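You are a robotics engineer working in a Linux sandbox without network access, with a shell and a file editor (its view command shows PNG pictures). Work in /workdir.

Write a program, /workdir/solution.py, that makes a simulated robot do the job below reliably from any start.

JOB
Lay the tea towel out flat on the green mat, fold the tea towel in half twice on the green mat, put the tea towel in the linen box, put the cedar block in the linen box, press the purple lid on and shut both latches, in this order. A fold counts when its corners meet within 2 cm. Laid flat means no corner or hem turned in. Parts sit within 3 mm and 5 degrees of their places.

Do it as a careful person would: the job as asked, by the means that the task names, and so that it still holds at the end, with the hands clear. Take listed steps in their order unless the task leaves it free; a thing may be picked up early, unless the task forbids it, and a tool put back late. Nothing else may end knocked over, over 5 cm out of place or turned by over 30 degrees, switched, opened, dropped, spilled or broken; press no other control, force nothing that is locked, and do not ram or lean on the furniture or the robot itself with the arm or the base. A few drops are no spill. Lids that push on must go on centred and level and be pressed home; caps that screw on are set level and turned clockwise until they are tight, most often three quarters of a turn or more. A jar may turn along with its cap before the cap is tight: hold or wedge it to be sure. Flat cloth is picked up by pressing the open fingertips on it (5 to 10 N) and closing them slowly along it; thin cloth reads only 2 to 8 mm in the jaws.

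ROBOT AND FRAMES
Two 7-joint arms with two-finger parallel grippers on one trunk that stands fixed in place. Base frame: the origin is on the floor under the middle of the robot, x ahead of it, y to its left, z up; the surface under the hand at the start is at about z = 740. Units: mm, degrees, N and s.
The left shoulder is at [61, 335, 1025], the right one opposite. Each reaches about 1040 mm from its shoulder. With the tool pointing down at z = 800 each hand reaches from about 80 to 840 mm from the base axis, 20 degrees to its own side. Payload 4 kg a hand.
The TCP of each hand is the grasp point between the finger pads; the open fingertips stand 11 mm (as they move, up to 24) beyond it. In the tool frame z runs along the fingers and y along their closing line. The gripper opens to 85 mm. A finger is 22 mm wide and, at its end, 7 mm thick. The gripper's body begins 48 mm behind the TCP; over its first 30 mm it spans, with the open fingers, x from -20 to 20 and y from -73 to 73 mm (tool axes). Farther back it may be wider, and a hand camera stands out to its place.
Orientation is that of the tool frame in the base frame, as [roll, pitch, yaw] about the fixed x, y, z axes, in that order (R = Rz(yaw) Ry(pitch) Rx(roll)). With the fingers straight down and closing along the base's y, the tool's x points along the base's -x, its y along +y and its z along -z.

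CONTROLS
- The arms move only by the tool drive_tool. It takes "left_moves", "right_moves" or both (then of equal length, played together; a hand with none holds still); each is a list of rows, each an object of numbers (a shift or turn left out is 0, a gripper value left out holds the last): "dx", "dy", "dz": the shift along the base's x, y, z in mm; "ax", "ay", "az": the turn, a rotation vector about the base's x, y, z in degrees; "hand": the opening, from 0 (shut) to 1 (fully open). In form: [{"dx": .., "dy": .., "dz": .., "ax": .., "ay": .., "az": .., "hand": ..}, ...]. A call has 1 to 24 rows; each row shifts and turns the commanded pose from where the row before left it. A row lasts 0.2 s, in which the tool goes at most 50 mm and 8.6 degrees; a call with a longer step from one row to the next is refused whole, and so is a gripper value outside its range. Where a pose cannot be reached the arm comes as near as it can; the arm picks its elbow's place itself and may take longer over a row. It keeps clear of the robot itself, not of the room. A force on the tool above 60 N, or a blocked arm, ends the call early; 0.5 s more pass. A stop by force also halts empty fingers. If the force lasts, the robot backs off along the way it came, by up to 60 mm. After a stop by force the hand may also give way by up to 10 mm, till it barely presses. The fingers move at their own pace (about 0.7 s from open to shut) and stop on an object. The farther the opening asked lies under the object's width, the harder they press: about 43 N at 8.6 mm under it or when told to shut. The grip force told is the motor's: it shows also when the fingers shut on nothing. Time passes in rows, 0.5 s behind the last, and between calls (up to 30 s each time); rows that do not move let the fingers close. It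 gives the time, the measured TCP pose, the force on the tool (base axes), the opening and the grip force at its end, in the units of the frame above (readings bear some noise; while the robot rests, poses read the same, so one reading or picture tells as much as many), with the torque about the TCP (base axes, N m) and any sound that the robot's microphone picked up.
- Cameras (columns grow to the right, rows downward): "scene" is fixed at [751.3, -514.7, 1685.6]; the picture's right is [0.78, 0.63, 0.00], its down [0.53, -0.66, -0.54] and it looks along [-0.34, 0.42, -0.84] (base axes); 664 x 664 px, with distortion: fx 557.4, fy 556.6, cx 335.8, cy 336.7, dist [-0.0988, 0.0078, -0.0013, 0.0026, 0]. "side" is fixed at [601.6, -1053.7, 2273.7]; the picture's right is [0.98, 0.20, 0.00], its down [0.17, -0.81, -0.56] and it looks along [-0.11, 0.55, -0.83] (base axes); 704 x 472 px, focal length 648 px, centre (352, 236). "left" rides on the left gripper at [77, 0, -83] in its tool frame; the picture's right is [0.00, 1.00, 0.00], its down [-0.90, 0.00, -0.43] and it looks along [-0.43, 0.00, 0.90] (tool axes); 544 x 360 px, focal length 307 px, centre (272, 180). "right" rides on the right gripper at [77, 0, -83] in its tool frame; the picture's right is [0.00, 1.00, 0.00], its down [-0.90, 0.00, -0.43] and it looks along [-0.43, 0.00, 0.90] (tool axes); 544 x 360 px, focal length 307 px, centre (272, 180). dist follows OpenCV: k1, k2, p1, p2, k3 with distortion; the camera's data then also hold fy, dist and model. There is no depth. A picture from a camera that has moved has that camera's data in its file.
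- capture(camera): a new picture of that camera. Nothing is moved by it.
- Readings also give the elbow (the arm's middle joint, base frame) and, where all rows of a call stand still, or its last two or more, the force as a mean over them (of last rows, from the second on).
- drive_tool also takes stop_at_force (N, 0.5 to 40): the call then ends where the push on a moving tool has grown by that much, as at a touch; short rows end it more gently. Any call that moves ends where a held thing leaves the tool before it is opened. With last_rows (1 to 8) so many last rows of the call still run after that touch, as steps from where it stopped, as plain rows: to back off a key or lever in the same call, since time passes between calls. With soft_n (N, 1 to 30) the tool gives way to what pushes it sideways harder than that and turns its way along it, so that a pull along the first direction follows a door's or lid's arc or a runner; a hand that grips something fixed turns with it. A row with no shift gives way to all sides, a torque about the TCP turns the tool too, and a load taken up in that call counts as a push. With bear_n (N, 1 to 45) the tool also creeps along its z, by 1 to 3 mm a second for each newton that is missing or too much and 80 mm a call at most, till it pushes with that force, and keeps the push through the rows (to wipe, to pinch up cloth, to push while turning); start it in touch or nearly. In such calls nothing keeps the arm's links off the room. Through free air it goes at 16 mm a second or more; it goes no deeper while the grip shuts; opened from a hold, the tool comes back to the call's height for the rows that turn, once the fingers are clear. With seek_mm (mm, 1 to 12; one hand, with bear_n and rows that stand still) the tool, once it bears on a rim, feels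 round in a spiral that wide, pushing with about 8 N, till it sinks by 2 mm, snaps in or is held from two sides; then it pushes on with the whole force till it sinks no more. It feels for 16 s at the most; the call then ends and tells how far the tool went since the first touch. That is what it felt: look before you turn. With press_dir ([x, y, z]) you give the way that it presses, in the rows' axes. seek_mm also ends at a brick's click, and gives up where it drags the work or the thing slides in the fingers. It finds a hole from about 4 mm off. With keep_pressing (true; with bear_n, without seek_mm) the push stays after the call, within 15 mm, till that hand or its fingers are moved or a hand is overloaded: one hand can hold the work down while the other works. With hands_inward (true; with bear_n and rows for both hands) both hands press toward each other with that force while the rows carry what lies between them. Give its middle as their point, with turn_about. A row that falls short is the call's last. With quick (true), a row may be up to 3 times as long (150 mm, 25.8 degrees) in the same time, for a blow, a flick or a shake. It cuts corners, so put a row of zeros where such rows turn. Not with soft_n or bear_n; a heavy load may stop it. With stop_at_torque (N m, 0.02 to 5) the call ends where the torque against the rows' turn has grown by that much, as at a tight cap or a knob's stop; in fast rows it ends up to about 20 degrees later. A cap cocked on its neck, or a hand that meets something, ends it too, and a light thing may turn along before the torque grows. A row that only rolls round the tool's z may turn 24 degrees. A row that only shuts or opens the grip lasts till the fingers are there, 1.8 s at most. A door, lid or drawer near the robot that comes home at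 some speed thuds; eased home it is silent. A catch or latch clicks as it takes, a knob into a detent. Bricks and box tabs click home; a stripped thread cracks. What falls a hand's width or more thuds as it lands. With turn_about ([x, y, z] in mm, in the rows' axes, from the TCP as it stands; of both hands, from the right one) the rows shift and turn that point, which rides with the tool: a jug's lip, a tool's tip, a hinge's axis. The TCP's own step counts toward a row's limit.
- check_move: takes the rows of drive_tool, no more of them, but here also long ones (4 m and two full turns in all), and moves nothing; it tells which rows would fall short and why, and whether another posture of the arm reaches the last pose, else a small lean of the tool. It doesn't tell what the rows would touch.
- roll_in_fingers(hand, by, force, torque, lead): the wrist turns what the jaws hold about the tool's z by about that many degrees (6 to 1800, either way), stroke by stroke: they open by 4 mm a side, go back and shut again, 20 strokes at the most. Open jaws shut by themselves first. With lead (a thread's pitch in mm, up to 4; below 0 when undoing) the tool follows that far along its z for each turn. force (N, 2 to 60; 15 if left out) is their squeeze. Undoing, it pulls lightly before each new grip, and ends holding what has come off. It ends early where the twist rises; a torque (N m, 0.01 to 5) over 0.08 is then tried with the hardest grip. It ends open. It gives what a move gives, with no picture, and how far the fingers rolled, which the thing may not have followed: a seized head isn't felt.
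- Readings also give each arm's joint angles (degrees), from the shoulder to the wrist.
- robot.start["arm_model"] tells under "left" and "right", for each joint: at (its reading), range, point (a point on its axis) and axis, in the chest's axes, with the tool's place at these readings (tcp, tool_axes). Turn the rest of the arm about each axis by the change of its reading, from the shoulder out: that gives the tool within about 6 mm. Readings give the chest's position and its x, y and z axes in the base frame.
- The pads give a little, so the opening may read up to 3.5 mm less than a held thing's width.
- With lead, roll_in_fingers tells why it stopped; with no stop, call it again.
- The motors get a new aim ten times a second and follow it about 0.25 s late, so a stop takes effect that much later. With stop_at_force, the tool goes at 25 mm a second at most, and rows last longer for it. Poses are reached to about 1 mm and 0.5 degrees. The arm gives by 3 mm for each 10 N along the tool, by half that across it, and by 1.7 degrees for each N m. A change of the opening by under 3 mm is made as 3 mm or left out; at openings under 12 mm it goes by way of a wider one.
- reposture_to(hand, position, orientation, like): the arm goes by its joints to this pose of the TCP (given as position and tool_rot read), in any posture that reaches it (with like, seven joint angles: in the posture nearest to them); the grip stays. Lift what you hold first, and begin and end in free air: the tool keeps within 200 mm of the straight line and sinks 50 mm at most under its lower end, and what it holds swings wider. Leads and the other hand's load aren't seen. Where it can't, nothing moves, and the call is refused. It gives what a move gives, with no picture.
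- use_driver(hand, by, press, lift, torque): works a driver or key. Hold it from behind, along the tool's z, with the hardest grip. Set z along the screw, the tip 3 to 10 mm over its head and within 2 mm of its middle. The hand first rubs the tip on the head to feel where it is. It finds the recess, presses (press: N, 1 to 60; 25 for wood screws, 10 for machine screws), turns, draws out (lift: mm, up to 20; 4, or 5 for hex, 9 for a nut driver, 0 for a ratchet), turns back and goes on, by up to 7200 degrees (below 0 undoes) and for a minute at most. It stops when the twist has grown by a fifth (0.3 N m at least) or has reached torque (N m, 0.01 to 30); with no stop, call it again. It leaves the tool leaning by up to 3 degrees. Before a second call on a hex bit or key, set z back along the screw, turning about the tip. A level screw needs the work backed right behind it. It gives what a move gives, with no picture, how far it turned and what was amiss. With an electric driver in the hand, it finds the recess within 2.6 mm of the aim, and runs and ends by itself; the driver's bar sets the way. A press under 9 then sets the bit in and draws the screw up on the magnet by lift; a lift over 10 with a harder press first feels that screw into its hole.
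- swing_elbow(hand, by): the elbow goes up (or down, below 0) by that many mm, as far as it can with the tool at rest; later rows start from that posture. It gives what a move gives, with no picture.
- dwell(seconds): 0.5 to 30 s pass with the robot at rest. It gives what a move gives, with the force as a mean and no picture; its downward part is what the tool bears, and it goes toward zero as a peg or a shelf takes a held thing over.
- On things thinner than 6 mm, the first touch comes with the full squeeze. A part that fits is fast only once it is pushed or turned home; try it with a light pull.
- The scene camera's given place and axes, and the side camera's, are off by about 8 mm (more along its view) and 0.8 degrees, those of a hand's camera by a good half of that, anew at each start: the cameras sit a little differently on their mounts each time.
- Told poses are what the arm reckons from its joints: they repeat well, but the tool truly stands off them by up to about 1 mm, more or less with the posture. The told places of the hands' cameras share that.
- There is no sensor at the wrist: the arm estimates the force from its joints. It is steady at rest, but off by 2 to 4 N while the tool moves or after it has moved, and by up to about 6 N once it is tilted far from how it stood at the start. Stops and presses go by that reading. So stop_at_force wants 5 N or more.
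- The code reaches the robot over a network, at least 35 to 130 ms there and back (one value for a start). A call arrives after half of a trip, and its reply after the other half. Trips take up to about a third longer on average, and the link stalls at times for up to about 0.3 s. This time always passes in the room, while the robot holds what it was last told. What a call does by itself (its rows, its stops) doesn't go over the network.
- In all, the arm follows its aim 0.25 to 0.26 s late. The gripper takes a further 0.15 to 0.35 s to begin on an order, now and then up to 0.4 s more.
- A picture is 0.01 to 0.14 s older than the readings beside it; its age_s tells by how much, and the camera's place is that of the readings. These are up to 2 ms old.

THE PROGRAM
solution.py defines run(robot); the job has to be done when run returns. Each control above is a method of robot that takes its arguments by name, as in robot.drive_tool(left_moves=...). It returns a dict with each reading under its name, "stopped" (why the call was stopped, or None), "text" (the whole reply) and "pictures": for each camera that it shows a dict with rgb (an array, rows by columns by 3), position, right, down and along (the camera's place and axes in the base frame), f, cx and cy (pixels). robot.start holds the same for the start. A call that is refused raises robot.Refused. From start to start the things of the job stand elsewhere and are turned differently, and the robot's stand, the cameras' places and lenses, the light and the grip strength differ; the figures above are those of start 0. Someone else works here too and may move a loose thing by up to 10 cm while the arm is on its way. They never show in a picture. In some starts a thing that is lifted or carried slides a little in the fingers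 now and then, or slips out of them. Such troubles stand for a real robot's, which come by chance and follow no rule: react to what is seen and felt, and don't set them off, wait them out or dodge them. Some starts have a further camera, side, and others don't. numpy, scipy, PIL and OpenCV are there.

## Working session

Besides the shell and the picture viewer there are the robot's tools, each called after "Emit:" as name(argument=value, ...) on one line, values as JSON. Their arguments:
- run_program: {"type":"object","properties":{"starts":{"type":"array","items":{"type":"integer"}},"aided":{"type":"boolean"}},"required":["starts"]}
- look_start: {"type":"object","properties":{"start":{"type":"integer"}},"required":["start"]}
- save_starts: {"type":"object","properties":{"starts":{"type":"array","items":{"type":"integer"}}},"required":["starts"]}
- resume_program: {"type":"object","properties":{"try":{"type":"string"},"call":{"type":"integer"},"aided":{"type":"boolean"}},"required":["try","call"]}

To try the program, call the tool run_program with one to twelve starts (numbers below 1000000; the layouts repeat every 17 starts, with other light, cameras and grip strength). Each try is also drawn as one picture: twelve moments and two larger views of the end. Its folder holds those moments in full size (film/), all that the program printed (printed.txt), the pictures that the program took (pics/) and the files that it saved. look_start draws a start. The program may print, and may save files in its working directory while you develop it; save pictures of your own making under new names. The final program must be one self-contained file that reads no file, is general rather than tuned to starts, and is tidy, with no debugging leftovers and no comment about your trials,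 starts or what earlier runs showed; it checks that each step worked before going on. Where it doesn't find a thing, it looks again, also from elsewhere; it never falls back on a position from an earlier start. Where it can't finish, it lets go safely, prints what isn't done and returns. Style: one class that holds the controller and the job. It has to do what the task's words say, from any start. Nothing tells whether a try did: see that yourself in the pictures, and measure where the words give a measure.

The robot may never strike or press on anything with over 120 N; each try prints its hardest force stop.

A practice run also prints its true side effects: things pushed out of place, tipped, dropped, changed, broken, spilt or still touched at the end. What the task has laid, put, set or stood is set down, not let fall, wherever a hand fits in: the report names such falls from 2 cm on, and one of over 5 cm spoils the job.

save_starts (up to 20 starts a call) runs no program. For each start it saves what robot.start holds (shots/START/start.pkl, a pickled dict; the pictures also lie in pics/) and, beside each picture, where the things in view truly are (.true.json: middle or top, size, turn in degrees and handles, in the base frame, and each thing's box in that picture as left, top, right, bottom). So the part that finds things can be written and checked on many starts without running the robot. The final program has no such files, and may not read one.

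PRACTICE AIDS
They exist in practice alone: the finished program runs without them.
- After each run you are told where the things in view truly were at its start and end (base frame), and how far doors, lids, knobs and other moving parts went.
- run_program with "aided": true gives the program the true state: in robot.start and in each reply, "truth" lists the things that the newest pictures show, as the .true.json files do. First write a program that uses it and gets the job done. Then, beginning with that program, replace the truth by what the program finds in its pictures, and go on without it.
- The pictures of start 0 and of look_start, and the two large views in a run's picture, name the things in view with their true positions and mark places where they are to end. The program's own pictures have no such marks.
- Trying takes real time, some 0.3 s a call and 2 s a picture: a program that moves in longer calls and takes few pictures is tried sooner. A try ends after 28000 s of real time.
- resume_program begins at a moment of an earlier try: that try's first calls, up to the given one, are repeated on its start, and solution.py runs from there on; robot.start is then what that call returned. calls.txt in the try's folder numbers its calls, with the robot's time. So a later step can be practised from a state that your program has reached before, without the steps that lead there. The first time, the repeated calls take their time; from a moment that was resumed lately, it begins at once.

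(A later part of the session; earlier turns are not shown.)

Emit:
run_program(starts=[17,18,19,20,21,23,24,25,26,27,28,30], aided=true)

```text
start 17: the program ran to its end; ended at 150 s after 65 calls; force stops 0; side effects: none; picture: runs/039_start17/film.png
truly, at the start (base frame, mm): tea towel middle [700.0, -63.0, 762.0], its own corners [[757.0, 39.0, 742.0], [650.0, -60.0, 741.0], [682.0, -189.0, 742.0], [801.0, -45.0, 741.0]], 24% lying open; green mat top [390.0, -20.0, 743.0], turned -90.0 degrees; linen box top [425.0, -368.0, 744.0], turned -180.0 degrees; cedar block middle [664.0, 218.0, 749.0], turned -156.0 degrees; linen box lid middle [390.0, 338.0, 749.0], turned -180.0 degrees; linen box middle [425.0, -368.0, 775.0], turned -180.0 degrees; linen box left latch middle [589.0, -368.0, 784.0], turned to 118.0 degrees (shut 0.0, open 120.0); tennis ball middle [656.0, -239.0, 778.0], turned 125.0 degrees; ball dish middle [656.0, -239.0, 755.0], turned -55.0 degrees; linen box right latch middle [262.0, -368.0, 784.0], turned to 118.0 degrees (shut 0.0, open 120.0)
truly, at the end (base frame, mm): tea towel middle [704.0, -60.0, 759.0], its own corners [[744.0, 62.0, 742.0], [650.0, -60.0, 741.0], [680.0, -190.0, 742.0], [811.0, -27.0, 741.0]], 26% lying open; green mat top [390.0, -20.0, 743.0], turned -90.0 degrees; linen box top [425.0, -368.0, 744.0], turned -180.0 degrees; cedar block middle [664.0, 218.0, 749.0], turned -156.0 degrees; linen box lid middle [390.0, 338.0, 749.0], turned -180.0 degrees; linen box middle [425.0, -368.0, 775.0], turned -180.0 degrees; linen box right latch middle [262.0, -368.0, 784.0], turned to 118.0 degrees (shut 0.0, open 120.0); linen box left latch middle [589.0, -368.0, 784.0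], turned to 118.0 degrees (shut 0.0, open 120.0); yellow t-shirt middle [725.0, -634.0, 776.0], its own corners (two of the hem, then the upper outer ends) [[656.0, -636.0, 745.0], [713.0, -634.0, 745.0], [753.0, -731.0, 745.0], [665.0, -556.0, 750.0]], the middle of its top edge [832.0, -649.0, 746.0], 21% lying open
truly, parts that move: linen box left latch turns from 0 (shut) to 120 (open) degrees: 118 at the start, 118 to 118 on the way, 118 at the end; linen box right latch turns from 0 (shut) to 120 (open) degrees: 118 at the start, 118 to 118 on the way, 118 at the end

start 18: the program ran to its end; ended at 168 s after 78 calls; force stops 0; side effects: none; picture: runs/039_start18/film.png
truly, at the start (base frame, mm): tea towel middle [680.0, -32.0, 763.0], its own corners [[689.0, 80.0, 742.0], [627.0, -49.0, 741.0], [682.0, -139.0, 741.0], [767.0, 14.0, 742.0]], 20% lying open; green mat top [440.0, 30.0, 743.0], turned -90.0 degrees; linen box top [475.0, -318.0, 744.0], turned 180.0 degrees; cedar block middle [641.0, 254.0, 749.0], turned -107.0 degrees; linen box lid middle [440.0, 388.0, 749.0], turned 180.0 degrees; linen box right latch middle [312.0, -318.0, 784.0], turned to 118.0 degrees (shut 0.0, open 120.0); linen box middle [475.0, -318.0, 775.0], turned 180.0 degrees; linen box left latch middle [638.0, -318.0, 784.0], turned to 118.0 degrees (shut 0.0, open 120.0); tennis ball middle [700.0, -206.0, 778.0], turned 95.0 degrees
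truly, at the end (base frame, mm): tea towel middle [460.0, 113.0, 760.0], its own corners [[460.0, 60.0, 744.0], [477.0, 102.0, 744.0], [319.0, 113.0, 744.0], [441.0, 113.0, 758.0]], 27% lying open; green mat top [440.0, 30.0, 743.0], turned -90.0 degrees; linen box top [475.0, -318.0, 744.0], turned 180.0 degrees; cedar block middle [641.0, 254.0, 749.0], turned -107.0 degrees; linen box lid middle [440.0, 388.0, 749.0], turned 180.0 degrees; linen box right latch middle [312.0, -318.0, 784.0], turned to 118.0 degrees (shut 0.0, open 120.0); linen box middle [475.0, -318.0, 775.0], turned 180.0 degrees
truly, parts that move: linen box right latch turns from 0 (shut) to 120 (open) degrees: 118 at the start, 118 to 118 on the way, 118 at the end; linen box left latch turns from 0 (shut) to 120 (open) degrees: 118 at the start, 118 to 118 on the way, 118 at the end

start 19: the program ran to its end; ended at 316 s after 146 calls; force stops 0; side effects: none; picture: runs/039_start19/film.png
truly, at the start (base frame, mm): tea towel middle [727.0, -22.0, 760.0], its own corners [[772.0, 92.0, 742.0], [671.0, -14.0, 742.0], [683.0, -144.0, 741.0], [844.0, 28.0, 741.0]], 24% lying open; green mat top [440.0, 30.0, 743.0], turned -90.0 degrees; linen box top [475.0, -318.0, 744.0], turned 180.0 degrees; cedar block middle [697.0, 237.0, 749.0], turned -26.0 degrees; linen box lid middle [440.0, 388.0, 749.0], turned 180.0 degrees; linen box middle [475.0, -318.0, 775.0], turned 180.0 degrees; linen box right latch middle [312.0, -318.0, 784.0], turned to 118.0 degrees (shut 0.0, open 120.0); linen box left latch middle [638.0, -318.0, 784.0], turned to 118.0 degrees (shut 0.0, open 120.0); tennis ball middle [699.0, -259.0, 778.0], turned 104.0 degrees; ball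 dish middle [699.0, -259.0, 755.0], turned -76.0 degrees
truly, at the end (base frame, mm): tea towel middle [428.0, 33.0, 745.0], its own corners [[286.0, 223.0, 744.0], [296.0, -166.0, 747.0], [570.0, -162.0, 744.0], [563.0, 234.0, 744.0]], 98% lying open; green mat top [440.0, 30.0, 743.0], turned -90.0 degrees; linen box top [475.0, -319.0, 744.0], turned 180.0 degrees; cedar block middle [697.0, 237.0, 749.0], turned -26.0 degrees; linen box lid middle [440.0, 388.0, 749.0], turned 180.0 degrees; linen box right latch middle [311.0, -318.0, 784.0], turned to 118.1 degrees (shut 0.0, open 120.0); linen box middle [475.0, -319.0, 775.0], turned 180.0 degrees
truly, parts that move: linen box right latch turns from 0 (shut) to 120 (open) degrees: 118 at the start, 118 to 118.1 on the way, 118.1 at the end; linen box left latch turns from 0 (shut) to 120 (open) degrees: 118 at the start, 118 to 118.1 on the way, 118.1 at the end

start 20: the program ran to its end; ended at 183 s after 84 calls; force stops 0; side effects: none; picture: runs/039_start20/film.png
truly, at the start (base frame, mm): tea towel middle [712.0, -70.0, 765.0], its own corners [[715.0, 52.0, 742.0], [656.0, -86.0, 742.0], [730.0, -184.0, 741.0], [749.0, 6.0, 741.0]], 21% lying open; green mat top [390.0, -20.0, 743.0], turned -90.0 degrees; linen box top [425.0, -368.0, 744.0], turned -180.0 degrees; cedar block middle [678.0, 266.0, 749.0], turned -152.0 degrees; linen box lid middle [390.0, 338.0, 749.0], turned -180.0 degrees; linen box middle [425.0, -368.0, 775.0], turned -180.0 degrees; linen box right latch middle [262.0, -368.0, 784.0], turned to 118.0 degrees (shut 0.0, open 120.0); linen box left latch middle [589.0, -368.0, 784.0], turned to 118.0 degrees (shut 0.0, open 120.0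); tennis ball middle [688.0, -258.0, 778.0], turned 61.0 degrees; ball dish middle [688.0, -258.0, 755.0], turned -119.0 degrees
truly, at the end (base frame, mm): tea towel middle [459.0, 127.0, 755.0], its own corners [[242.0, 165.0, 751.0], [478.0, 41.0, 753.0], [588.0, 5.0, 741.0], [488.0, 173.0, 763.0]], 33% lying open; green mat top [390.0, -20.0, 743.0], turned -90.0 degrees; linen box top [425.0, -368.0, 744.0], turned -180.0 degrees; cedar block middle [678.0, 266.0, 749.0], turned -152.0 degrees; linen box lid middle [390.0, 338.0, 749.0], turned -180.0 degrees; linen box middle [425.0, -368.0, 775.0], turned -180.0 degrees; linen box right latch middle [262.0, -368.0, 784.0], turned to 118.0 degrees (shut 0.0, open 120.0); linen box left latch middle [589.0, -368.0, 784.0], turned to 118.0 degrees (shut 0.0, open 120.0); yellow t-shirt middle [725.0, -634.0, 776.0], its own corners (two of the hem, then the upper outer ends) [[656.0, -636.0, 745.0], [713.0, -634.0, 745.0], [753.0, -731.0, 745.0], [665.0, -556.0, 750.0]], the middle of its top edge [832.0, -649.0, 746.0], 21% lying open
truly, parts that move: linen box right latch turns from 0 (shut) to 120 (open) degrees: 118 at the start, 118 to 118 on the way, 118 at the end; linen box left latch turns from 0 (shut) to 120 (open) degrees: 118 at the start, 118 to 118 on the way, 118 at the end

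start 21: the program ran to its end; ended at 141 s after 75 calls; force stops 0; side effects: none; picture: runs/039_start21/film.png
truly, at the start (base frame, mm): tea towel middle [728.0, 49.0, 762.0], its own corners [[764.0, 155.0, 741.0], [674.0, 38.0, 742.0], [698.0, -61.0, 741.0], [778.0, 97.0, 742.0]], 18% lying open; green mat top [390.0, 30.0, 743.0], turned -90.0 degrees; linen box top [425.0, -318.0, 744.0], turned -180.0 degrees; cedar block middle [720.0, 334.0, 749.0], turned -77.0 degrees; linen box lid middle [390.0, 388.0, 749.0], turned -180.0 degrees; linen box middle [425.0, -318.0, 775.0], turned -180.0 degrees; linen box left latch middle [589.0, -318.0, 784.0], turned to 118.0 degrees (shut 0.0, open 120.0); linen box right latch middle [262.0, -318.0, 784.0], turned to 118.0 degrees (shut 0.0, open 120.0); tennis ball middle [703.0, -185.0, 778.0], turned 106.0 degrees; ball dish middle [703.0, -185.0, 755.0], turned -74.0 degrees
truly, at the end (base frame, mm): tea towel middle [487.0, 65.0, 750.0], its own corners [[429.0, 77.0, 744.0], [533.0, -136.0, 744.0], [326.0, -2.0, 745.0], [551.0, 231.0, 765.0]], 49% lying open; green mat top [390.0, 30.0, 743.0], turned -90.0 degrees; linen box top [425.0, -318.0, 744.0], turned -180.0 degrees; cedar block middle [720.0, 334.0, 749.0], turned -77.0 degrees; linen box lid middle [390.0, 388.0, 749.0], turned -180.0 degrees; linen box middle [425.0, -318.0, 775.0], turned -180.0 degrees; linen box right latch middle [262.0, -318.0, 784.0], turned to 118.0 degrees (shut 0.0, open 120.0); linen box left latch middle [589.0, -318.0, 784.0], turned to 118.0 degrees (shut 0.0, open 120.0); yellow t-shirt middle [725.0, -584.0, 776.0], its own corners (two of the hem, then the upper outer ends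) [[656.0, -586.0, 745.0], [713.0, -584.0, 745.0], [753.0, -681.0, 745.0], [664.0, -506.0, 750.0]], the middle of its top edge [832.0, -599.0, 746.0], 21% lying open
truly, parts that move: linen box left latch turns from 0 (shut) to 120 (open) degrees: 118 at the start, 118 to 118 on the way, 118 at the end; linen box right latch turns from 0 (shut) to 120 (open) degrees: 118 at the start, 118 to 118 on the way, 118 at the end

start 23: the program ran to its end; ended at 95 s after 54 calls; force stops 0; side effects: none; picture: runs/039_start23/film.png
truly, at the start (base frame, mm): tea towel middle [680.0, -46.0, 761.0], its own corners [[730.0, 59.0, 742.0], [624.0, -48.0, 741.0], [655.0, -152.0, 741.0], [780.0, -15.0, 741.0]], 22% lying open; green mat top [390.0, -20.0, 743.0], turned -90.0 degrees; linen box top [425.0, -368.0, 744.0], turned -180.0 degrees; cedar block middle [782.0, 122.0, 749.0], turned 177.0 degrees; linen box lid middle [390.0, 338.0, 749.0], turned -180.0 degrees; linen box middle [425.0, -368.0, 775.0], turned -180.0 degrees; linen box left latch middle [589.0, -368.0, 784.0], turned to 118.0 degrees (shut 0.0, open 120.0); tennis ball middle [650.0, -253.0, 778.0], turned 85.0 degrees; linen box right latch middle [262.0, -368.0, 784.0], turned to 118.0 degrees (shut 0.0, open 120.0); ball dish middle [650.0, -253.0, 755.0], turned -95.0 degrees
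truly, at the end (base frame, mm): tea towel middle [682.0, -37.0, 757.0], its own corners [[739.0, 59.0, 742.0], [622.0, -37.0, 741.0], [618.0, -144.0, 741.0], [792.0, 3.0, 741.0]], 26% lying open; green mat top [390.0, -20.0, 743.0], turned -90.0 degrees; linen box top [425.0, -368.0, 744.0], turned -180.0 degrees; cedar block middle [782.0, 122.0, 749.0], turned 177.0 degrees; linen box lid middle [390.0, 338.0, 749.0], turned -180.0 degrees; linen box middle [425.0, -368.0, 775.0], turned -180.0 degrees; linen box right latch middle [262.0, -368.0, 784.0], turned to 118.0 degrees (shut 0.0, open 120.0); linen box left latch middle [589.0, -368.0, 784.0], turned to 118.0 degrees (shut 0.0, open 120.0); yellow t-shirt middle [725.0, -634.0, 776.0], its own corners (two of the hem, then the upper outer ends) [[656.0, -636.0, 745.0], [713.0, -634.0, 745.0], [753.0, -731.0, 745.0], [665.0, -556.0, 750.0]], the middle of its top edge [832.0, -649.0, 746.0], 21% lying open
truly, parts that move: linen box left latch turns from 0 (shut) to 120 (open) degrees: 118 at the start, 118 to 118 on the way, 118 at the end; linen box right latch turns from 0 (shut) to 120 (open) degrees: 118 at the start, 118 to 118 on the way, 118 at the end

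start 24: the program ran to its end; ended at 104 s after 54 calls; force stops 0; side effects: none; picture: runs/039_start24/film.png
truly, at the start (base frame, mm): tea towel middle [682.0, -51.0, 761.0], its own corners [[666.0, 73.0, 742.0], [637.0, -73.0, 741.0], [721.0, -180.0, 741.0], [779.0, 17.0, 741.0]], 25% lying open; green mat top [390.0, -20.0, 743.0], turned -90.0 degrees; linen box top [425.0, -368.0, 744.0], turned -180.0 degrees; cedar block middle [571.0, 340.0, 749.0], turned -98.0 degrees; linen box lid middle [390.0, 338.0, 749.0], turned -180.0 degrees; linen box middle [425.0, -368.0, 775.0], turned -180.0 degrees; linen box left latch middle [589.0, -368.0, 784.0], turned to 118.0 degrees (shut 0.0, open 120.0); tennis ball middle [667.0, -262.0, 778.0], turned 104.0 degrees; linen box right latch middle [262.0, -368.0, 784.0], turned to 118.0 degrees (shut 0.0, open 120.0); ball dish middle [667.0, -262.0, 755.0], turned -76.0 degrees
truly, at the end (base frame, mm): tea towel middle [682.0, -49.0, 757.0], its own corners [[660.0, 72.0, 741.0], [633.0, -68.0, 741.0], [724.0, -184.0, 741.0], [792.0, 18.0, 741.0]], 29% lying open; green mat top [390.0, -20.0, 743.0], turned -90.0 degrees; linen box top [425.0, -368.0, 744.0], turned -180.0 degrees; cedar block middle [571.0, 340.0, 749.0], turned -98.0 degrees; linen box lid middle [390.0, 338.0, 749.0], turned -180.0 degrees; linen box middle [425.0, -368.0, 775.0], turned -180.0 degrees; linen box right latch middle [262.0, -368.0, 784.0], turned to 118.0 degrees (shut 0.0, open 120.0); linen box left latch middle [589.0, -368.0, 784.0], turned to 118.0 degrees (shut 0.0, open 120.0); yellow t-shirt middle [725.0, -634.0, 776.0], its own corners (two of the hem, then the upper outer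 ends) [[656.0, -636.0, 745.0], [713.0, -634.0, 745.0], [753.0, -731.0, 745.0], [665.0, -556.0, 750.0]], the middle of its top edge [832.0, -649.0, 746.0], 21% lying open
truly, parts that move: linen box left latch turns from 0 (shut) to 120 (open) degrees: 118 at the start, 118 to 118 on the way, 118 at the end; linen box right latch turns from 0 (shut) to 120 (open) degrees: 118 at the start, 118 to 118 on the way, 118 at the end

start 25: the program ran to its end; ended at 96 s after 53 calls; force stops 0; side effects: none; picture: runs/039_start25/film.png
truly, at the start (base frame, mm): tea towel middle [728.0, -6.0, 761.0], its own corners [[729.0, 116.0, 741.0], [679.0, -24.0, 741.0], [741.0, -135.0, 741.0], [809.0, 41.0, 741.0]], 24% lying open; green mat top [440.0, -20.0, 743.0], turned -90.0 degrees; linen box top [475.0, -368.0, 744.0], turned -180.0 degrees; cedar block middle [841.0, 236.0, 749.0], turned 114.0 degrees; linen box lid middle [440.0, 338.0, 749.0], turned -180.0 degrees; linen box middle [475.0, -368.0, 775.0], turned -180.0 degrees; linen box left latch middle [639.0, -368.0, 784.0], turned to 118.0 degrees (shut 0.0, open 120.0); tennis ball middle [744.0, -257.0, 778.0], turned 91.0 degrees; linen box right latch middle [312.0, -368.0, 784.0], turned to 118.0 degrees (shut 0.0, open 120.0); ball dish middle [744.0, -257.0, 755.0], turned -89.0 degrees; pawn middle [445.0, 727.0, 760.0], turned -83.0 degrees; die middle [502.0, 727.0, 751.0], turned -85.0 degrees; pawn middle [445.0, 783.0, 760.0], turned -97.0 degrees; counter tub middle [502.0, 783.0, 757.0], turned -92.0 degrees; dice shaker middle [565.0, 727.0, 760.0], turned -87.0 degrees
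truly, at the end (base frame, mm): tea towel middle [733.0, -3.0, 756.0], its own corners [[728.0, 112.0, 741.0], [671.0, -10.0, 741.0], [744.0, -146.0, 741.0], [832.0, 68.0, 741.0]], 29% lying open; green mat top [440.0, -20.0, 743.0], turned -90.0 degrees; linen box top [475.0, -368.0, 744.0], turned -180.0 degrees; cedar block middle [841.0, 236.0, 749.0], turned 114.0 degrees; linen box lid middle [440.0, 338.0, 749.0], turned -180.0 degrees; linen box right latch middle [312.0, -368.0, 784.0], turned to 118.0 degrees (shut 0.0, open 120.0); linen box middle [475.0, -368.0, 775.0], turned -180.0 degrees; linen box left latch middle [639.0, -368.0, 784.0], turned to 118.0 degrees (shut 0.0, open 120.0)
truly, parts that move: linen box left latch turns from 0 (shut) to 120 (open) degrees: 118 at the start, 118 to 118 on the way, 118 at the end; linen box right latch turns from 0 (shut) to 120 (open) degrees: 118 at the start, 118 to 118 on the way, 118 at the end

start 26: the program ran to its end; ended at 210 s after 99 calls; force stops 0; side effects: none; picture: runs/039_start26/film.png
truly, at the start (base frame, mm): tea towel middle [688.0, -49.0, 761.0], its own corners [[744.0, 52.0, 742.0], [634.0, -41.0, 741.0], [675.0, -171.0, 741.0], [787.0, -7.0, 741.0]], 25% lying open; green mat top [390.0, -20.0, 743.0], turned -90.0 degrees; linen box top [425.0, -368.0, 744.0], turned -180.0 degrees; cedar block middle [697.0, 321.0, 749.0], turned -44.0 degrees; linen box lid middle [390.0, 338.0, 749.0], turned -180.0 degrees; linen box middle [425.0, -368.0, 775.0], turned -180.0 degrees; linen box right latch middle [262.0, -368.0, 784.0], turned to 118.0 degrees (shut 0.0, open 120.0); linen box left latch middle [589.0, -368.0, 784.0], turned to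 118.0 degrees (shut 0.0, open 120.0); tennis ball middle [664.0, -299.0, 778.0], turned 114.0 degrees; ball dish middle [664.0, -299.0, 755.0], turned -66.0 degrees
truly, at the end (base frame, mm): tea towel middle [433.0, -37.0, 751.0], its own corners [[470.0, 0.0, 744.0], [266.0, -200.0, 750.0], [535.0, -208.0, 750.0], [482.0, 156.0, 745.0]], 57% lying open; green mat top [390.0, -20.0, 743.0], turned -90.0 degrees; linen box top [425.0, -368.0, 744.0], turned -180.0 degrees; cedar block middle [697.0, 321.0, 749.0], turned -44.0 degrees; linen box lid middle [390.0, 338.0, 749.0], turned -180.0 degrees; linen box middle [425.0, -368.0, 775.0], turned -180.0 degrees; linen box right latch middle [262.0, -368.0, 784.0], turned to 118.0 degrees (shut 0.0, open 120.0); linen box left latch middle [589.0, -368.0, 784.0], turned to 118.0 degrees (shut 0.0, open 120.0); yellow t-shirt middle [725.0, -634.0, 776.0], its own corners (two of the hem, then the upper outer ends) [[656.0, -636.0, 745.0], [713.0, -634.0, 745.0], [753.0, -731.0, 745.0], [665.0, -556.0, 750.0]], the middle of its top edge [832.0, -649.0, 746.0], 21% lying open
truly, parts that move: linen box right latch turns from 0 (shut) to 120 (open) degrees: 118 at the start, 118 to 118 on the way, 118 at the end; linen box left latch turns from 0 (shut) to 120 (open) degrees: 118 at the start, 118 to 118 on the way, 118 at the end

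start 27: the program ran to its end; ended at 82 s after 51 calls; force stops 0; side effects: none; picture: runs/039_start27/film.png
truly, at the start (base frame, mm): tea towel middle [670.0, -5.0, 764.0], its own corners [[673.0, 114.0, 741.0], [617.0, -29.0, 741.0], [665.0, -136.0, 741.0], [753.0, 62.0, 741.0]], 24% lying open; green mat top [390.0, -20.0, 743.0], turned -90.0 degrees; linen box top [425.0, -368.0, 744.0], turned -180.0 degrees; cedar block middle [642.0, 279.0, 749.0], turned 56.0 degrees; linen box lid middle [390.0, 338.0, 749.0], turned -180.0 degrees; linen box left latch middle [589.0, -368.0, 784.0], turned to 118.0 degrees (shut 0.0, open 120.0); linen box middle [425.0, -368.0, 775.0], turned -180.0 degrees; tennis ball middle [672.0, -289.0, 778.0], turned 64.0 degrees; ball dish middle [672.0, -289.0, 755.0], turned -116.0 degrees; linen box right latch middle [262.0, -368.0, 784.0], turned to 118.0 degrees (shut 0.0, open 120.0)
truly, at the end (base frame, mm): tea towel middle [671.0, 0.0, 759.0], its own corners [[680.0, 113.0, 742.0], [613.0, -22.0, 741.0], [664.0, -140.0, 741.0], [754.0, 68.0, 741.0]], 27% lying open; green mat top [390.0, -20.0, 743.0], turned -90.0 degrees; linen box top [425.0, -368.0, 744.0], turned -180.0 degrees; cedar block middle [642.0, 279.0, 749.0], turned 56.0 degrees; linen box lid middle [390.0, 338.0, 749.0], turned -180.0 degrees; linen box middle [425.0, -368.0, 775.0], turned -180.0 degrees; linen box right latch middle [262.0, -368.0, 784.0], turned to 118.0 degrees (shut 0.0, open 120.0); linen box left latch middle [589.0, -368.0, 784.0], turned to 118.0 degrees (shut 0.0, open 120.0); yellow t-shirt middle [725.0, -634.0, 776.0], its own corners (two of the hem, then the upper outer ends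) [[656.0, -636.0, 745.0], [713.0, -634.0, 745.0], [753.0, -731.0, 745.0], [665.0, -556.0, 750.0]], the middle of its top edge [832.0, -649.0, 746.0], 21% lying open
truly, parts that move: linen box left latch turns from 0 (shut) to 120 (open) degrees: 118 at the start, 118 to 118 on the way, 118 at the end; linen box right latch turns from 0 (shut) to 120 (open) degrees: 118 at the start, 118 to 118 on the way, 118 at the end

start 28: the program ran to its end; ended at 119 s after 60 calls; force stops 0; side effects: none; picture: runs/039_start28/film.png
truly, at the start (base frame, mm): tea towel middle [798.0, 42.0, 761.0], its own corners [[824.0, 157.0, 742.0], [753.0, 31.0, 741.0], [829.0, -72.0, 741.0], [903.0, 104.0, 741.0]], 22% lying open; green mat top [490.0, 30.0, 743.0], turned -90.0 degrees; linen box top [525.0, -318.0, 744.0], turned -180.0 degrees; cedar block middle [710.0, 304.0, 749.0], turned -112.0 degrees; linen box lid middle [490.0, 388.0, 749.0], turned -180.0 degrees; pawn middle [495.0, 777.0, 760.0], turned -83.0 degrees; pawn middle [495.0, 833.0, 760.0], turned -97.0 degrees; die middle [552.0, 777.0, 751.0], turned -85.0 degrees; counter tub middle [552.0, 833.0, 757.0], turned -92.0 degrees; linen box right latch middle [362.0, -318.0, 784.0], turned to 118.0 degrees (shut 0.0, open 120.0); dice shaker middle [615.0, 777.0, 760.0], turned -87.0 degrees; linen box middle [525.0, -318.0, 775.0], turned -180.0 degrees; counter tub middle [552.0, 889.0, 757.0], turned -93.0 degrees; card pack middle [612.0, 865.0, 761.0], turned -94.0 degrees; die middle [552.0, 945.0, 751.0], turned -84.0 degrees; sand timer middle [612.0, 945.0, 761.0], turned -86.0 degrees
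truly, at the end (base frame, mm): tea towel middle [800.0, 45.0, 758.0], its own corners [[828.0, 158.0, 742.0], [753.0, 36.0, 741.0], [823.0, -76.0, 741.0], [916.0, 110.0, 741.0]], 24% lying open; green mat top [490.0, 30.0, 743.0], turned -90.0 degrees; linen box top [525.0, -318.0, 744.0], turned -180.0 degrees; cedar block middle [710.0, 304.0, 749.0], turned -112.0 degrees; linen box lid middle [490.0, 388.0, 749.0], turned -180.0 degrees; linen box right latch middle [362.0, -318.0, 784.0], turned to 118.0 degrees (shut 0.0, open 120.0); linen box middle [525.0, -318.0, 775.0], turned -180.0 degrees
truly, parts that move: linen box right latch turns from 0 (shut) to 120 (open) degrees: 118 at the start, 118 to 118 on the way, 118 at the end; linen box left latch turns from 0 (shut) to 120 (open) degrees: 118 at the start, 118 to 118 on the way, 118 at the end

start 30: the program ran to its end; ended at 102 s after 53 calls; force stops 0; side effects: none; picture: runs/039_start30/film.png
truly, at the start (base frame, mm): tea towel middle [646.0, -45.0, 760.0], its own corners [[657.0, 72.0, 742.0], [591.0, -55.0, 741.0], [674.0, -171.0, 741.0], [701.0, 29.0, 741.0]], 25% lying open; green mat top [390.0, -20.0, 743.0], turned -90.0 degrees; linen box top [425.0, -368.0, 744.0], turned -180.0 degrees; cedar block middle [726.0, 128.0, 749.0], turned -56.0 degrees; linen box lid middle [390.0, 338.0, 749.0], turned -180.0 degrees; pawn middle [395.0, 727.0, 760.0], turned -83.0 degrees; die middle [452.0, 727.0, 751.0], turned -85.0 degrees; dice shaker middle [515.0, 727.0, 760.0], turned -87.0 degrees; counter tub middle [452.0, 783.0, 757.0], turned -92.0 degrees; pawn middle [395.0, 783.0, 760.0], turned -97.0 degrees; linen box middle [425.0, -368.0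, 775.0], turned -180.0 degrees; card pack middle [512.0, 815.0, 761.0], turned -94.0 degrees; linen box left latch middle [589.0, -368.0, 784.0], turned to 118.0 degrees (shut 0.0, open 120.0); counter tub middle [452.0, 839.0, 757.0], turned -93.0 degrees; linen box right latch middle [262.0, -368.0, 784.0], turned to 118.0 degrees (shut 0.0, open 120.0); wooden insert middle [635.0, 795.0, 759.0], turned -91.0 degrees
truly, at the end (base frame, mm): tea towel middle [648.0, -39.0, 756.0], its own corners [[655.0, 72.0, 741.0], [587.0, -42.0, 741.0], [674.0, -170.0, 741.0], [712.0, 56.0, 741.0]], 29% lying open; green mat top [390.0, -20.0, 743.0], turned -90.0 degrees; linen box top [425.0, -368.0, 744.0], turned -180.0 degrees; cedar block middle [726.0, 128.0, 749.0], turned -56.0 degrees; linen box lid middle [390.0, 338.0, 749.0], turned -180.0 degrees; linen box middle [425.0, -368.0, 775.0], turned -180.0 degrees; linen box right latch middle [262.0, -368.0, 784.0], turned to 118.0 degrees (shut 0.0, open 120.0); linen box left latch middle [589.0, -368.0, 784.0], turned to 118.0 degrees (shut 0.0, open 120.0); yellow t-shirt middle [725.0, -634.0, 776.0], its own corners (two of the hem, then the upper outer ends) [[656.0, -636.0, 745.0], [713.0, -634.0, 745.0], [753.0, -731.0, 745.0], [665.0, -556.0, 750.0]], the middle of its top edge [832.0, -649.0, 746.0], 21% lying open
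truly, parts that move: linen box left latch turns from 0 (shut) to 120 (open) degrees: 118 at the start, 118 to 118 on the way, 118 at the end; linen box right latch turns from 0 (shut) to 120 (open) degrees: 118 at the start, 118 to 118 on the way, 118 at the end
```

```bash
cd /workdir && for s in 17 23 24 25 27 30 19 26; do echo == $s; grep -E "pinched|Error|corner" runs/039_start$s/log.txt | cut -c1-170 | head -5; done
```

```text
== 17
[35s 69r] cap 10 left corner_again [[757,39,742],[650,-60,741],[682,-189,742],[801,-45,741]] 0.2 811.0
[35s 70r] corner [756.3, 38.1] 170.0 [755.8, 38.6] [743.3, 15.1, 765.9, 172.0, 7.9, -1.1]
[44s 118r] pinched L [744,15,768,172,8,-1] z=767.7 F=[-0.1,2.0,4.3] w=0.0 g=18 
[80s 192r] cap 13 left corner_again [[751,47,742],[650,-60,741],[680,-191,742],[806,-35,741]] 0.2 811.0
[80s 192r] corner [750.3, 46.1] 174.0 [749.3, 48.6] [741.0, 23.6, 765.6, 180.0, 6.0, 0.0]
== 23
[31s 58r] cap 10 left corner_again [[730,59,742],[624,-48,741],[655,-152,741],[780,-15,741]] 0.2 806.0
[31s 59r] corner [731.2, 58.9] 174.0 [731.2, 57.4] [717.9, 33.6, 764.9, 174.0, 2.0, -0.2]
[40s 97r] pinched L [719,32,767,173,2,0] z=766.9 F=[-1.1,-0.7,6.6] w=0.0 g=24 
[54s 131r] cap 13 left corner_again [[732,62,742],[624,-43,741],[622,-147,741],[783,-8,741]] 0.2 806.0
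[54s 132r] corner [732.2, 60.5] 168.0 [732.7, 59.5] [717.0, 37.3, 764.9, 168.0, 2.0, -0.4]
== 24
[40s 73r] cap 10 left corner_again [[666,73,742],[637,-73,741],[721,-180,741],[779,17,741]] 0.2 819.0
[40s 73r] corner [667.1, 71.5] -150.0 [664.1, 72.5] [667.2, 44.9, 764.6, 32.0, 0.0, 0.0]
[49s 119r] pinched L [668,44,766,32,0,0] z=766.2 F=[1.9,-1.3,6.1] w=0.0 g=35 
[65s 159r] cap 13 left corner_again [[662,77,742],[635,-69,741],[721,-178,741],[785,22,741]] 0.3 819.0
[65s 160r] corner [661.7, 76.5] -152.0 [662.2, 77.0] [663.3, 49.2, 764.6, 208.0, -0.0, -0.0]
== 25
[33s 54r] cap 10 left corner_again [[729,116,741],[679,-24,741],[741,-135,741],[809,41,741]] 0.2 809.0
[33s 54r] corner [727.1, 113.3] -158.0 [727.1, 113.8] [726.4, 86.1, 764.6, 204.0, -0.0, -0.0]
[41s 89r] pinched L [727,85,767,204,0,0] z=767.2 F=[-2.0,-1.3,7.3] w=0.0 g=27 
[57s 125r] cap 13 left corner_again [[724,115,741],[676,-16,741],[740,-139,741],[831,57,741]] 0.3 812.0
[57s 126r] corner [722.1, 113.8] -158.0 [723.1, 113.3] [721.4, 85.7, 764.6, 202.0, -0.0, -0.0]
== 27
[20s 40r] cap 10 left corner_again [[673,114,741],[617,-29,741],[665,-136,741],[753,62,741]] 0.2 819.0
[20s 40r] corner [671.7, 111.8] -160.0 [672.7, 112.3] [670.0, 84.7, 764.6, 200.0, -0.0, -0.0]
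[28s 74r] pinched L [671,82,767,200,0,0] z=766.6 F=[0.2,0.7,7.5] w=0.0 g=24 
[43s 108r] cap 13 left corner_again [[671,115,742],[617,-30,741],[665,-136,741],[753,62,741]] 0.3 819.0
[43s 108r] corner [668.7, 114.6] -162.0 [670.7, 114.6] [666.1, 87.3, 764.6, 196.0, -0.0, -0.0]
== 30
[37s 68r] cap 10 left corner_again [[657,72,742],[591,-55,741],[674,-171,741],[701,29,741]] 0.2 815.0
[37s 68r] corner [655.2, 72.1] -166.0 [656.2, 70.6] [649.7, 43.6, 764.6, 192.0, -0.0, -0.0]
[46s 109r] pinched L [649,42,767,192,0,0] z=766.9 F=[0.5,-1.1,5.3] w=0.0 g=24 
[61s 148r] cap 13 left corner_again [[656,70,741],[591,-49,741],[673,-171,741],[707,42,741]] 0.3 815.0
[61s 148r] corner [655.7, 69.1] -170.0 [656.2, 67.1] [648.8, 40.4, 764.6, 190.0, -0.0, -0.0]
== 19
[36s 67r] cap 10 left corner_again [[772,92,742],[671,-14,742],[683,-144,741],[844,28,741]] 0.2 801.0
[36s 68r] corner [769.9, 90.1] 180.0 [769.9, 90.6] [761.7, 65.3, 765.9, 182.0, 8.0, 0.3]
[46s 115r] pinched L [763,64,768,182,8,0] z=768.2 F=[-1.0,-0.6,6.5] w=2.0 g=37 
[86s 331r] pinched R [400,14,769,-110,0,1] z=768.9 F=[0.6,0.4,5.9] w=2.6 g=37 
[108s 463r] cap 14 right corner_again [[560,255,746],[365,-40,747],[598,-164,744],[402,110,753]] 0.5 778.0
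== 26
[26s 50r] cap 10 left corner_again [[744,52,742],[634,-41,741],[675,-171,741],[787,-7,741]] 0.2 814.0
[26s 50r] corner [743.4, 51.5] 170.0 [744.9, 50.0] [731.1, 27.0, 765.3, 170.0, 3.9, -0.7]
[35s 86r] pinched L [732,26,768,170,4,-1] z=767.5 F=[-0.1,-0.8,6.3] w=0.0 g=24 
[51s 127r] cap 13 left corner_again [[741,54,741],[636,-34,741],[672,-179,741],[779,23,741]] 0.3 819.0
[51s 127r] corner [740.4, 56.0] 172.0 [741.4, 53.0] [726.8, 30.5, 765.3, 168.0, 3.9, -0.8]
```

```bash
cd /workdir && python3 dev/t_mat.py 039 6 300 19,26,20,21
```

```text
(no output)
```

View /workdir/v/a.png

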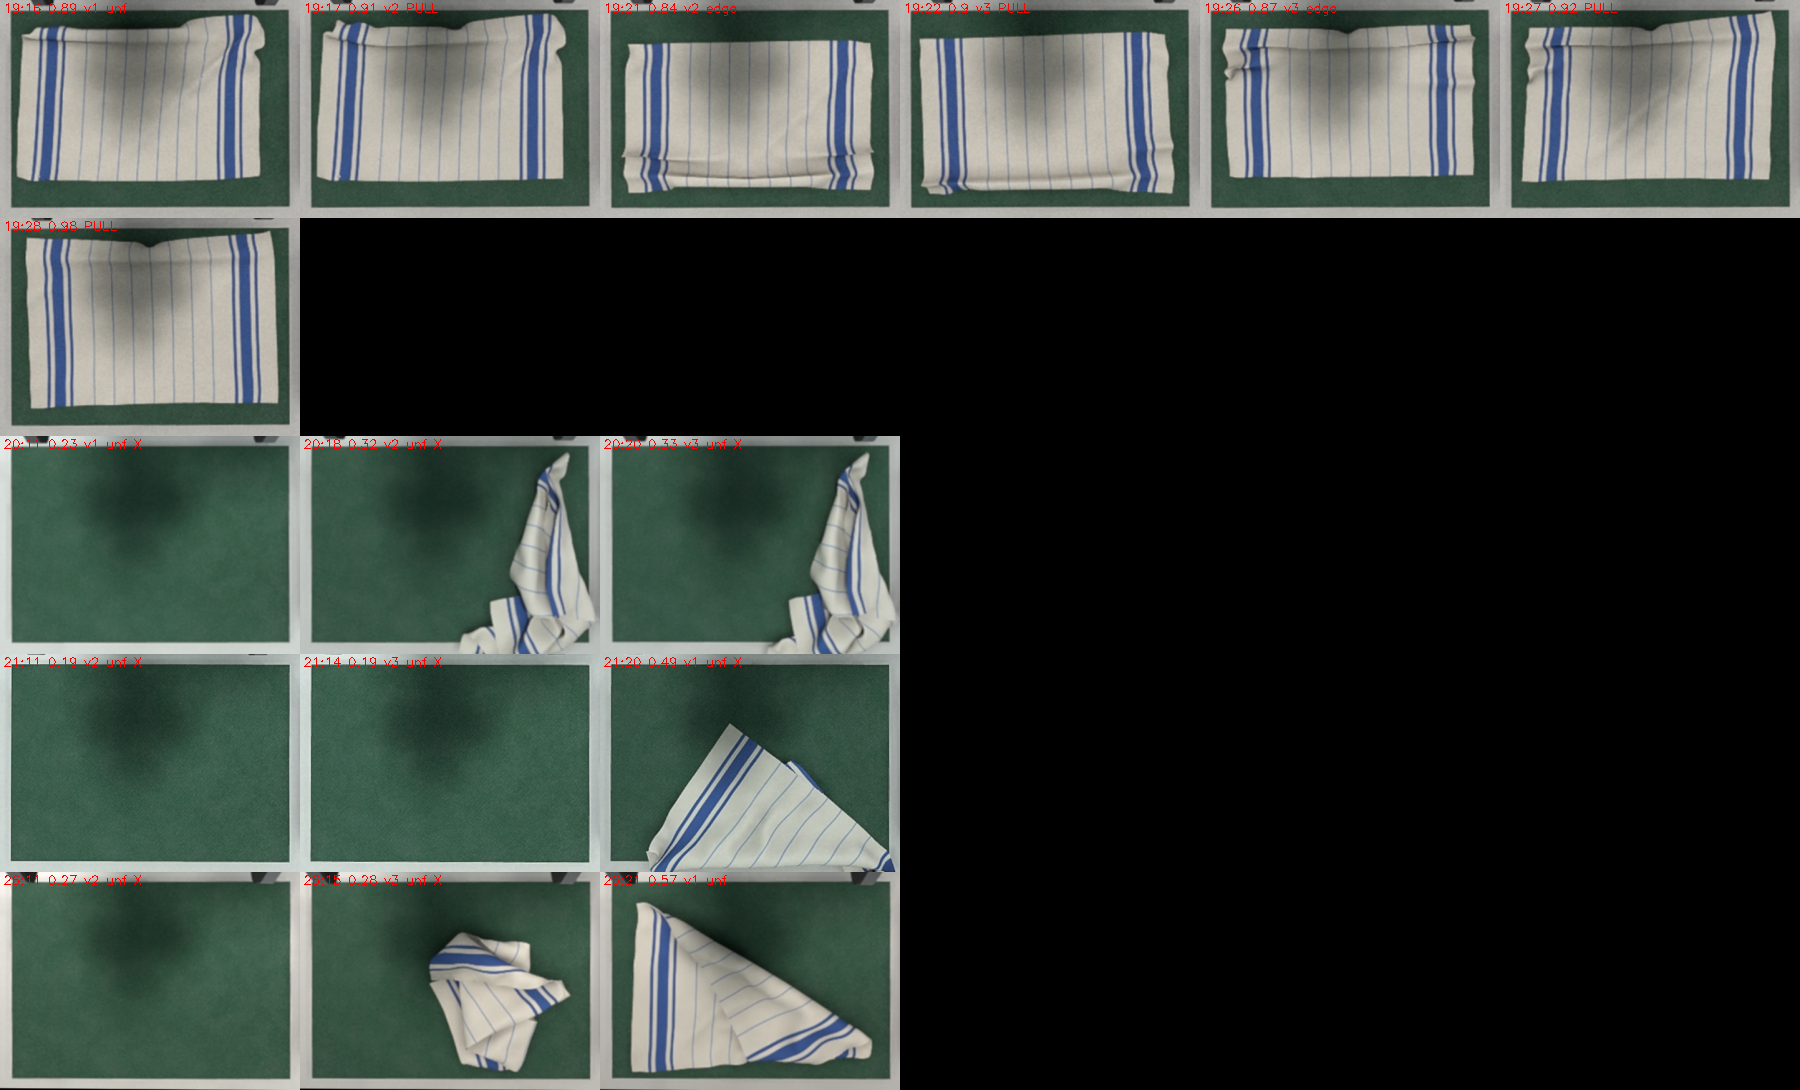

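```bash
cd /workdir && grep -E "pinched|taut|pulled|PULL|frame" runs/039_start19/log.txt | cut -c1-200; grep -h pinched runs/039*/log.txt | grep -oE "[LR] \[[-0-9,]*\] z=[0-9.]* F=[^ ]* w=[0-9.]*" | sed -E 's/F=[^ ]* //' | awk '{printf "%s %s %s %s | ", $1,$2,$3,$4; if (NR%3==0) print ""}'; python3 dev/sh.py 039_start2[3457] corner_again 400 3
```

```text
[46s 115r] pinched L [763,64,768,182,8,0] z=768.2 F=[-1.0,-0.6,6.5] w=2.0 g=37 
[86s 331r] pinched R [400,14,769,-110,0,1] z=768.9 F=[0.6,0.4,5.9] w=2.6 g=37 
[94s 382r] taut L [290,258,1057,235,0,0] z=1056.7 F=[-0.2,-1.2,0.5] w=2.0 g=37 R [290,-161,1057,-90,0,0] z=1056.7 F=[1.0,2.2,-2.4] w=2.6 g=37 in row 17 (right hand): the forc
[115s 495r] pinched R [394,-44,770,-124,0,0] z=769.7 F=[-0.5,-0.5,6.6] w=8.2 g=34 
[122s 530r] taut L [589,209,1067,270,0,0] z=1067.0 F=[-0.1,-0.2,1.1] w=2.0 g=36 R [590,-151,1068,-90,0,0] z=1067.6 F=[-0.2,1.1,-2.4] w=2.3 g=11 in row 4 (right hand): the force
[137s 589r] frame [[333.0, 213.0], [548.0, 205.0], [548.0, -186.0], [318.0, -176.0]] dent 14.4 bare [0.0, 3.4, 2.7, 0.0] lack [25.4, 34.5]
[137s 589r] PULL 1 40.5 36.1
[149s 619r] pulled L [560,225,769,180,0,0] z=768.9 F=[-0.4,0.0,0.8] w=0.0 g=27 R [324,-167,769,-180,0,0] z=768.9 F=[1.6,1.2,3.0] w=0.0 g=30 
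[154s 629r] frame [[329.0, 215.0], [551.0, 210.0], [548.0, -186.0], [317.0, -176.0]] dent 13.5 bare [0.0, 3.4, 3.0, 0.0] lack [21.9, 26.6]
[183s 687r] pinched L [528,198,769,88,0,0] z=768.8 F=[0.2,2.7,5.5] w=0.0 g=30 R [525,-169,769,-100,0,0] z=768.7 F=[0.6,-1.9,4.0] w=0.3 g=1 
[196s 725r] pinched L [522,198,769,88,0,0] z=769.3 F=[0.3,0.8,4.3] w=2.3 g=37 R [519,-167,769,-100,0,0] z=768.6 F=[-1.2,-1.9,6.9] w=3.6 g=4 
[204s 758r] taut L [289,216,1068,90,0,0] z=1067.5 F=[0.2,-2.1,0.2] w=2.3 g=37 R [290,-157,1067,-90,0,0] z=1067.2 F=[0.4,0.7,-2.5] w=2.3 g=36 in row 4 (right hand): the force
[222s 822r] frame [[334.0, 225.0], [572.0, 222.0], [576.0, -166.0], [335.0, -166.0]] dent 9.7 bare [3.3, 3.3, 3.4, 3.5] lack [19.0, 24.0]
[222s 822r] PULL 1 30.0 8.7
[234s 850r] pulled L [569,219,769,180,0,0] z=769.2 F=[-1.3,-2.1,1.8] w=0.0 g=30 R [333,-169,768,-180,0,0] z=768.2 F=[2.4,2.0,5.1] w=0.0 g=30 
[238s 859r] frame [[329.0, 220.0], [576.0, 225.0], [579.0, -177.0], [328.0, -181.0]] dent 9.5 bare [0.0, 3.6, 0.0, 3.4] lack [10.4, 3.3]
[252s 892r] pinched L [354,208,769,91,0,0] z=768.9 F=[-1.1,0.7,8.3] w=2.3 g=37 R [353,-167,768,-90,0,0] z=768.3 F=[0.6,-2.3,5.7] w=0.0 g=30 
[261s 925r] pinched R [359,-165,768,-90,0,0] z=768.5 F=[0.8,-0.9,5.9] w=2.3 g=37 
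[267s 951r] taut L [590,220,1067,90,0,0] z=1066.7 F=[-1.2,-2.7,-1.5] w=2.3 g=37 R [590,-163,1067,-89,0,0] z=1067.4 F=[-0.2,2.7,-0.2] w=2.3 g=36 
[282s 999r] frame [[327.0, 229.0], [547.0, 225.0], [548.0, -165.0], [318.0, -176.0]] dent 7.0 bare [0.0, 3.3, 3.4, 0.0] lack [26.7, 16.3]
[282s 999r] PULL 0 32.7 13.2
[294s 1019r] pulled L [329,228,769,180,0,0] z=768.9 F=[-0.5,-3.0,4.6] w=0.0 g=28 R [552,-167,768,-180,0,0] z=768.2 F=[0.6,2.7,3.1] w=0.0 g=29 
[298s 1027r] frame [[328.0, 230.0], [553.0, 219.0], [556.0, -176.0], [322.0, -172.0]] dent 8.9 bare [0.0, 3.6, 3.5, 0.0] lack [13.2, 24.1]
[298s 1027r] PULL 1 30.1 20.8
[310s 1045r] pulled L [558,225,769,180,0,0] z=769.0 F=[-4.1,-2.5,7.0] w=0.0 g=30 R [325,-166,768,-180,0,0] z=768.3 F=[2.0,2.4,3.2] w=0.0 g=30 
[315s 1052r] frame [[326.0, 229.0], [562.0, 234.0], [570.0, -162.0], [317.0, -171.0]] dent 3.8 bare [0.0, 3.6, 3.5, 0.0] lack [17.6, 5.2]
L [744,15,768,172,8,-1] z=767.7 w=0.0 | L [742,22,767,180,6,0] z=767.4 w=0.0 | L [742,20,768,180,8,0] z=767.9 w=2.3 | 
L [687,50,768,194,0,0] z=767.5 w=0.0 | L [686,53,768,190,1,0] z=767.6 w=1.5 | R [409,17,769,-109,0,0] z=769.4 w=0.0 | 
L [504,44,771,252,0,0] z=770.8 w=5.6 | R [494,125,770,-110,0,0] z=769.6 w=0.0 | L [763,64,768,182,8,0] z=768.2 w=2.0 | 
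R [400,14,769,-110,0,1] z=768.9 w=2.6 | R [394,-44,770,-124,0,0] z=769.7 w=8.2 | L [528,198,769,88,0,0] z=768.8 w=0.0 | 
R [525,-169,769,-100,0,0] z=768.7 w=0.3 | L [522,198,769,88,0,0] z=769.3 w=2.3 | R [519,-167,769,-100,0,0] z=768.6 w=3.6 | 
L [354,208,769,91,0,0] z=768.9 w=2.3 | R [353,-167,768,-90,0,0] z=768.3 w=0.0 | R [359,-165,768,-90,0,0] z=768.5 w=2.3 | 
L [717,22,767,202,4,1] z=766.8 w=6.1 | L [704,33,766,30,1,0] z=766.0 w=6.1 | R [388,-82,768,-74,0,0] z=768.5 w=2.2 | 
R [344,-71,769,-174,0,0] z=768.7 w=1.4 | L [504,58,768,98,0,0] z=768.4 w=0.0 | L [756,128,768,188,2,0] z=767.7 w=0.0 | 
L [753,129,768,190,2,0] z=767.5 w=0.0 | L [752,130,768,190,2,0] z=768.0 w=2.9 | R [338,66,768,-82,1,0] z=768.4 w=11.6 | 
L [719,32,767,173,2,0] z=766.9 w=0.0 | L [718,35,768,168,2,-1] z=768.0 w=0.0 | L [720,34,768,162,2,-1] z=768.1 w=0.0 | 
L [668,44,766,32,0,0] z=766.2 w=0.0 | L [665,49,766,208,0,0] z=766.0 w=0.0 | L [664,46,767,206,0,0] z=766.7 w=0.0 | 
L [727,85,767,204,0,0] z=767.2 w=0.0 | L [722,84,768,202,1,0] z=768.4 w=0.0 | L [723,83,767,202,0,0] z=767.2 w=0.0 | 
L [732,26,768,170,4,-1] z=767.5 w=0.0 | L [727,29,768,168,4,-1] z=767.7 w=2.0 | R [403,-32,768,-113,0,0] z=768.5 w=0.0 | 
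L [393,148,769,124,0,0] z=769.2 w=5.2 | R [356,-37,769,-104,0,0] z=769.2 w=3.6 | R [466,-91,769,-204,0,0] z=769.0 w=1.6 | 
L [671,82,767,200,0,0] z=766.6 w=0.0 | L [668,86,767,196,0,0] z=767.2 w=0.0 | L [670,85,767,190,0,0] z=767.2 w=0.0 | 
L [818,127,769,188,16,2] z=769.3 w=0.0 | L [815,132,769,190,16,3] z=769.3 w=0.0 | L [818,130,769,186,14,1] z=768.7 w=0.0 | 
L [649,42,767,192,0,0] z=766.9 w=0.0 | L [649,39,767,190,0,0] z=767.1 w=0.0 | L [648,43,768,188,0,0] z=768.3 w=0.0 | 
```

View /workdir/v/a.png

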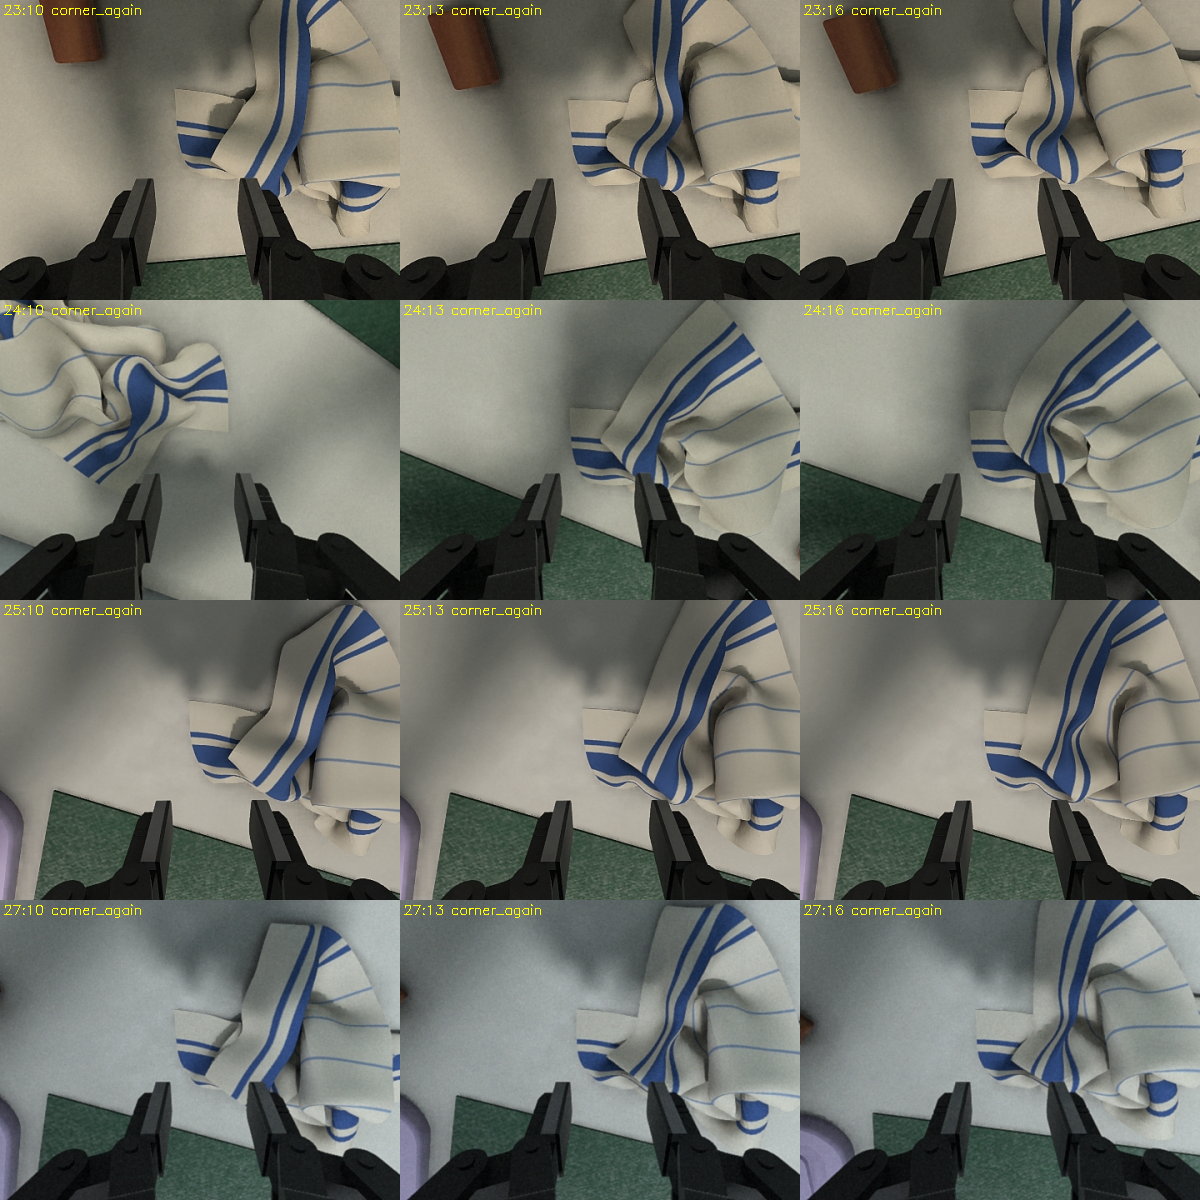

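```bash
cd /workdir && python3 dev/sh.py 039_start19 all 600 3 20,21,22,25,26,28
```

```text
(no output)
```

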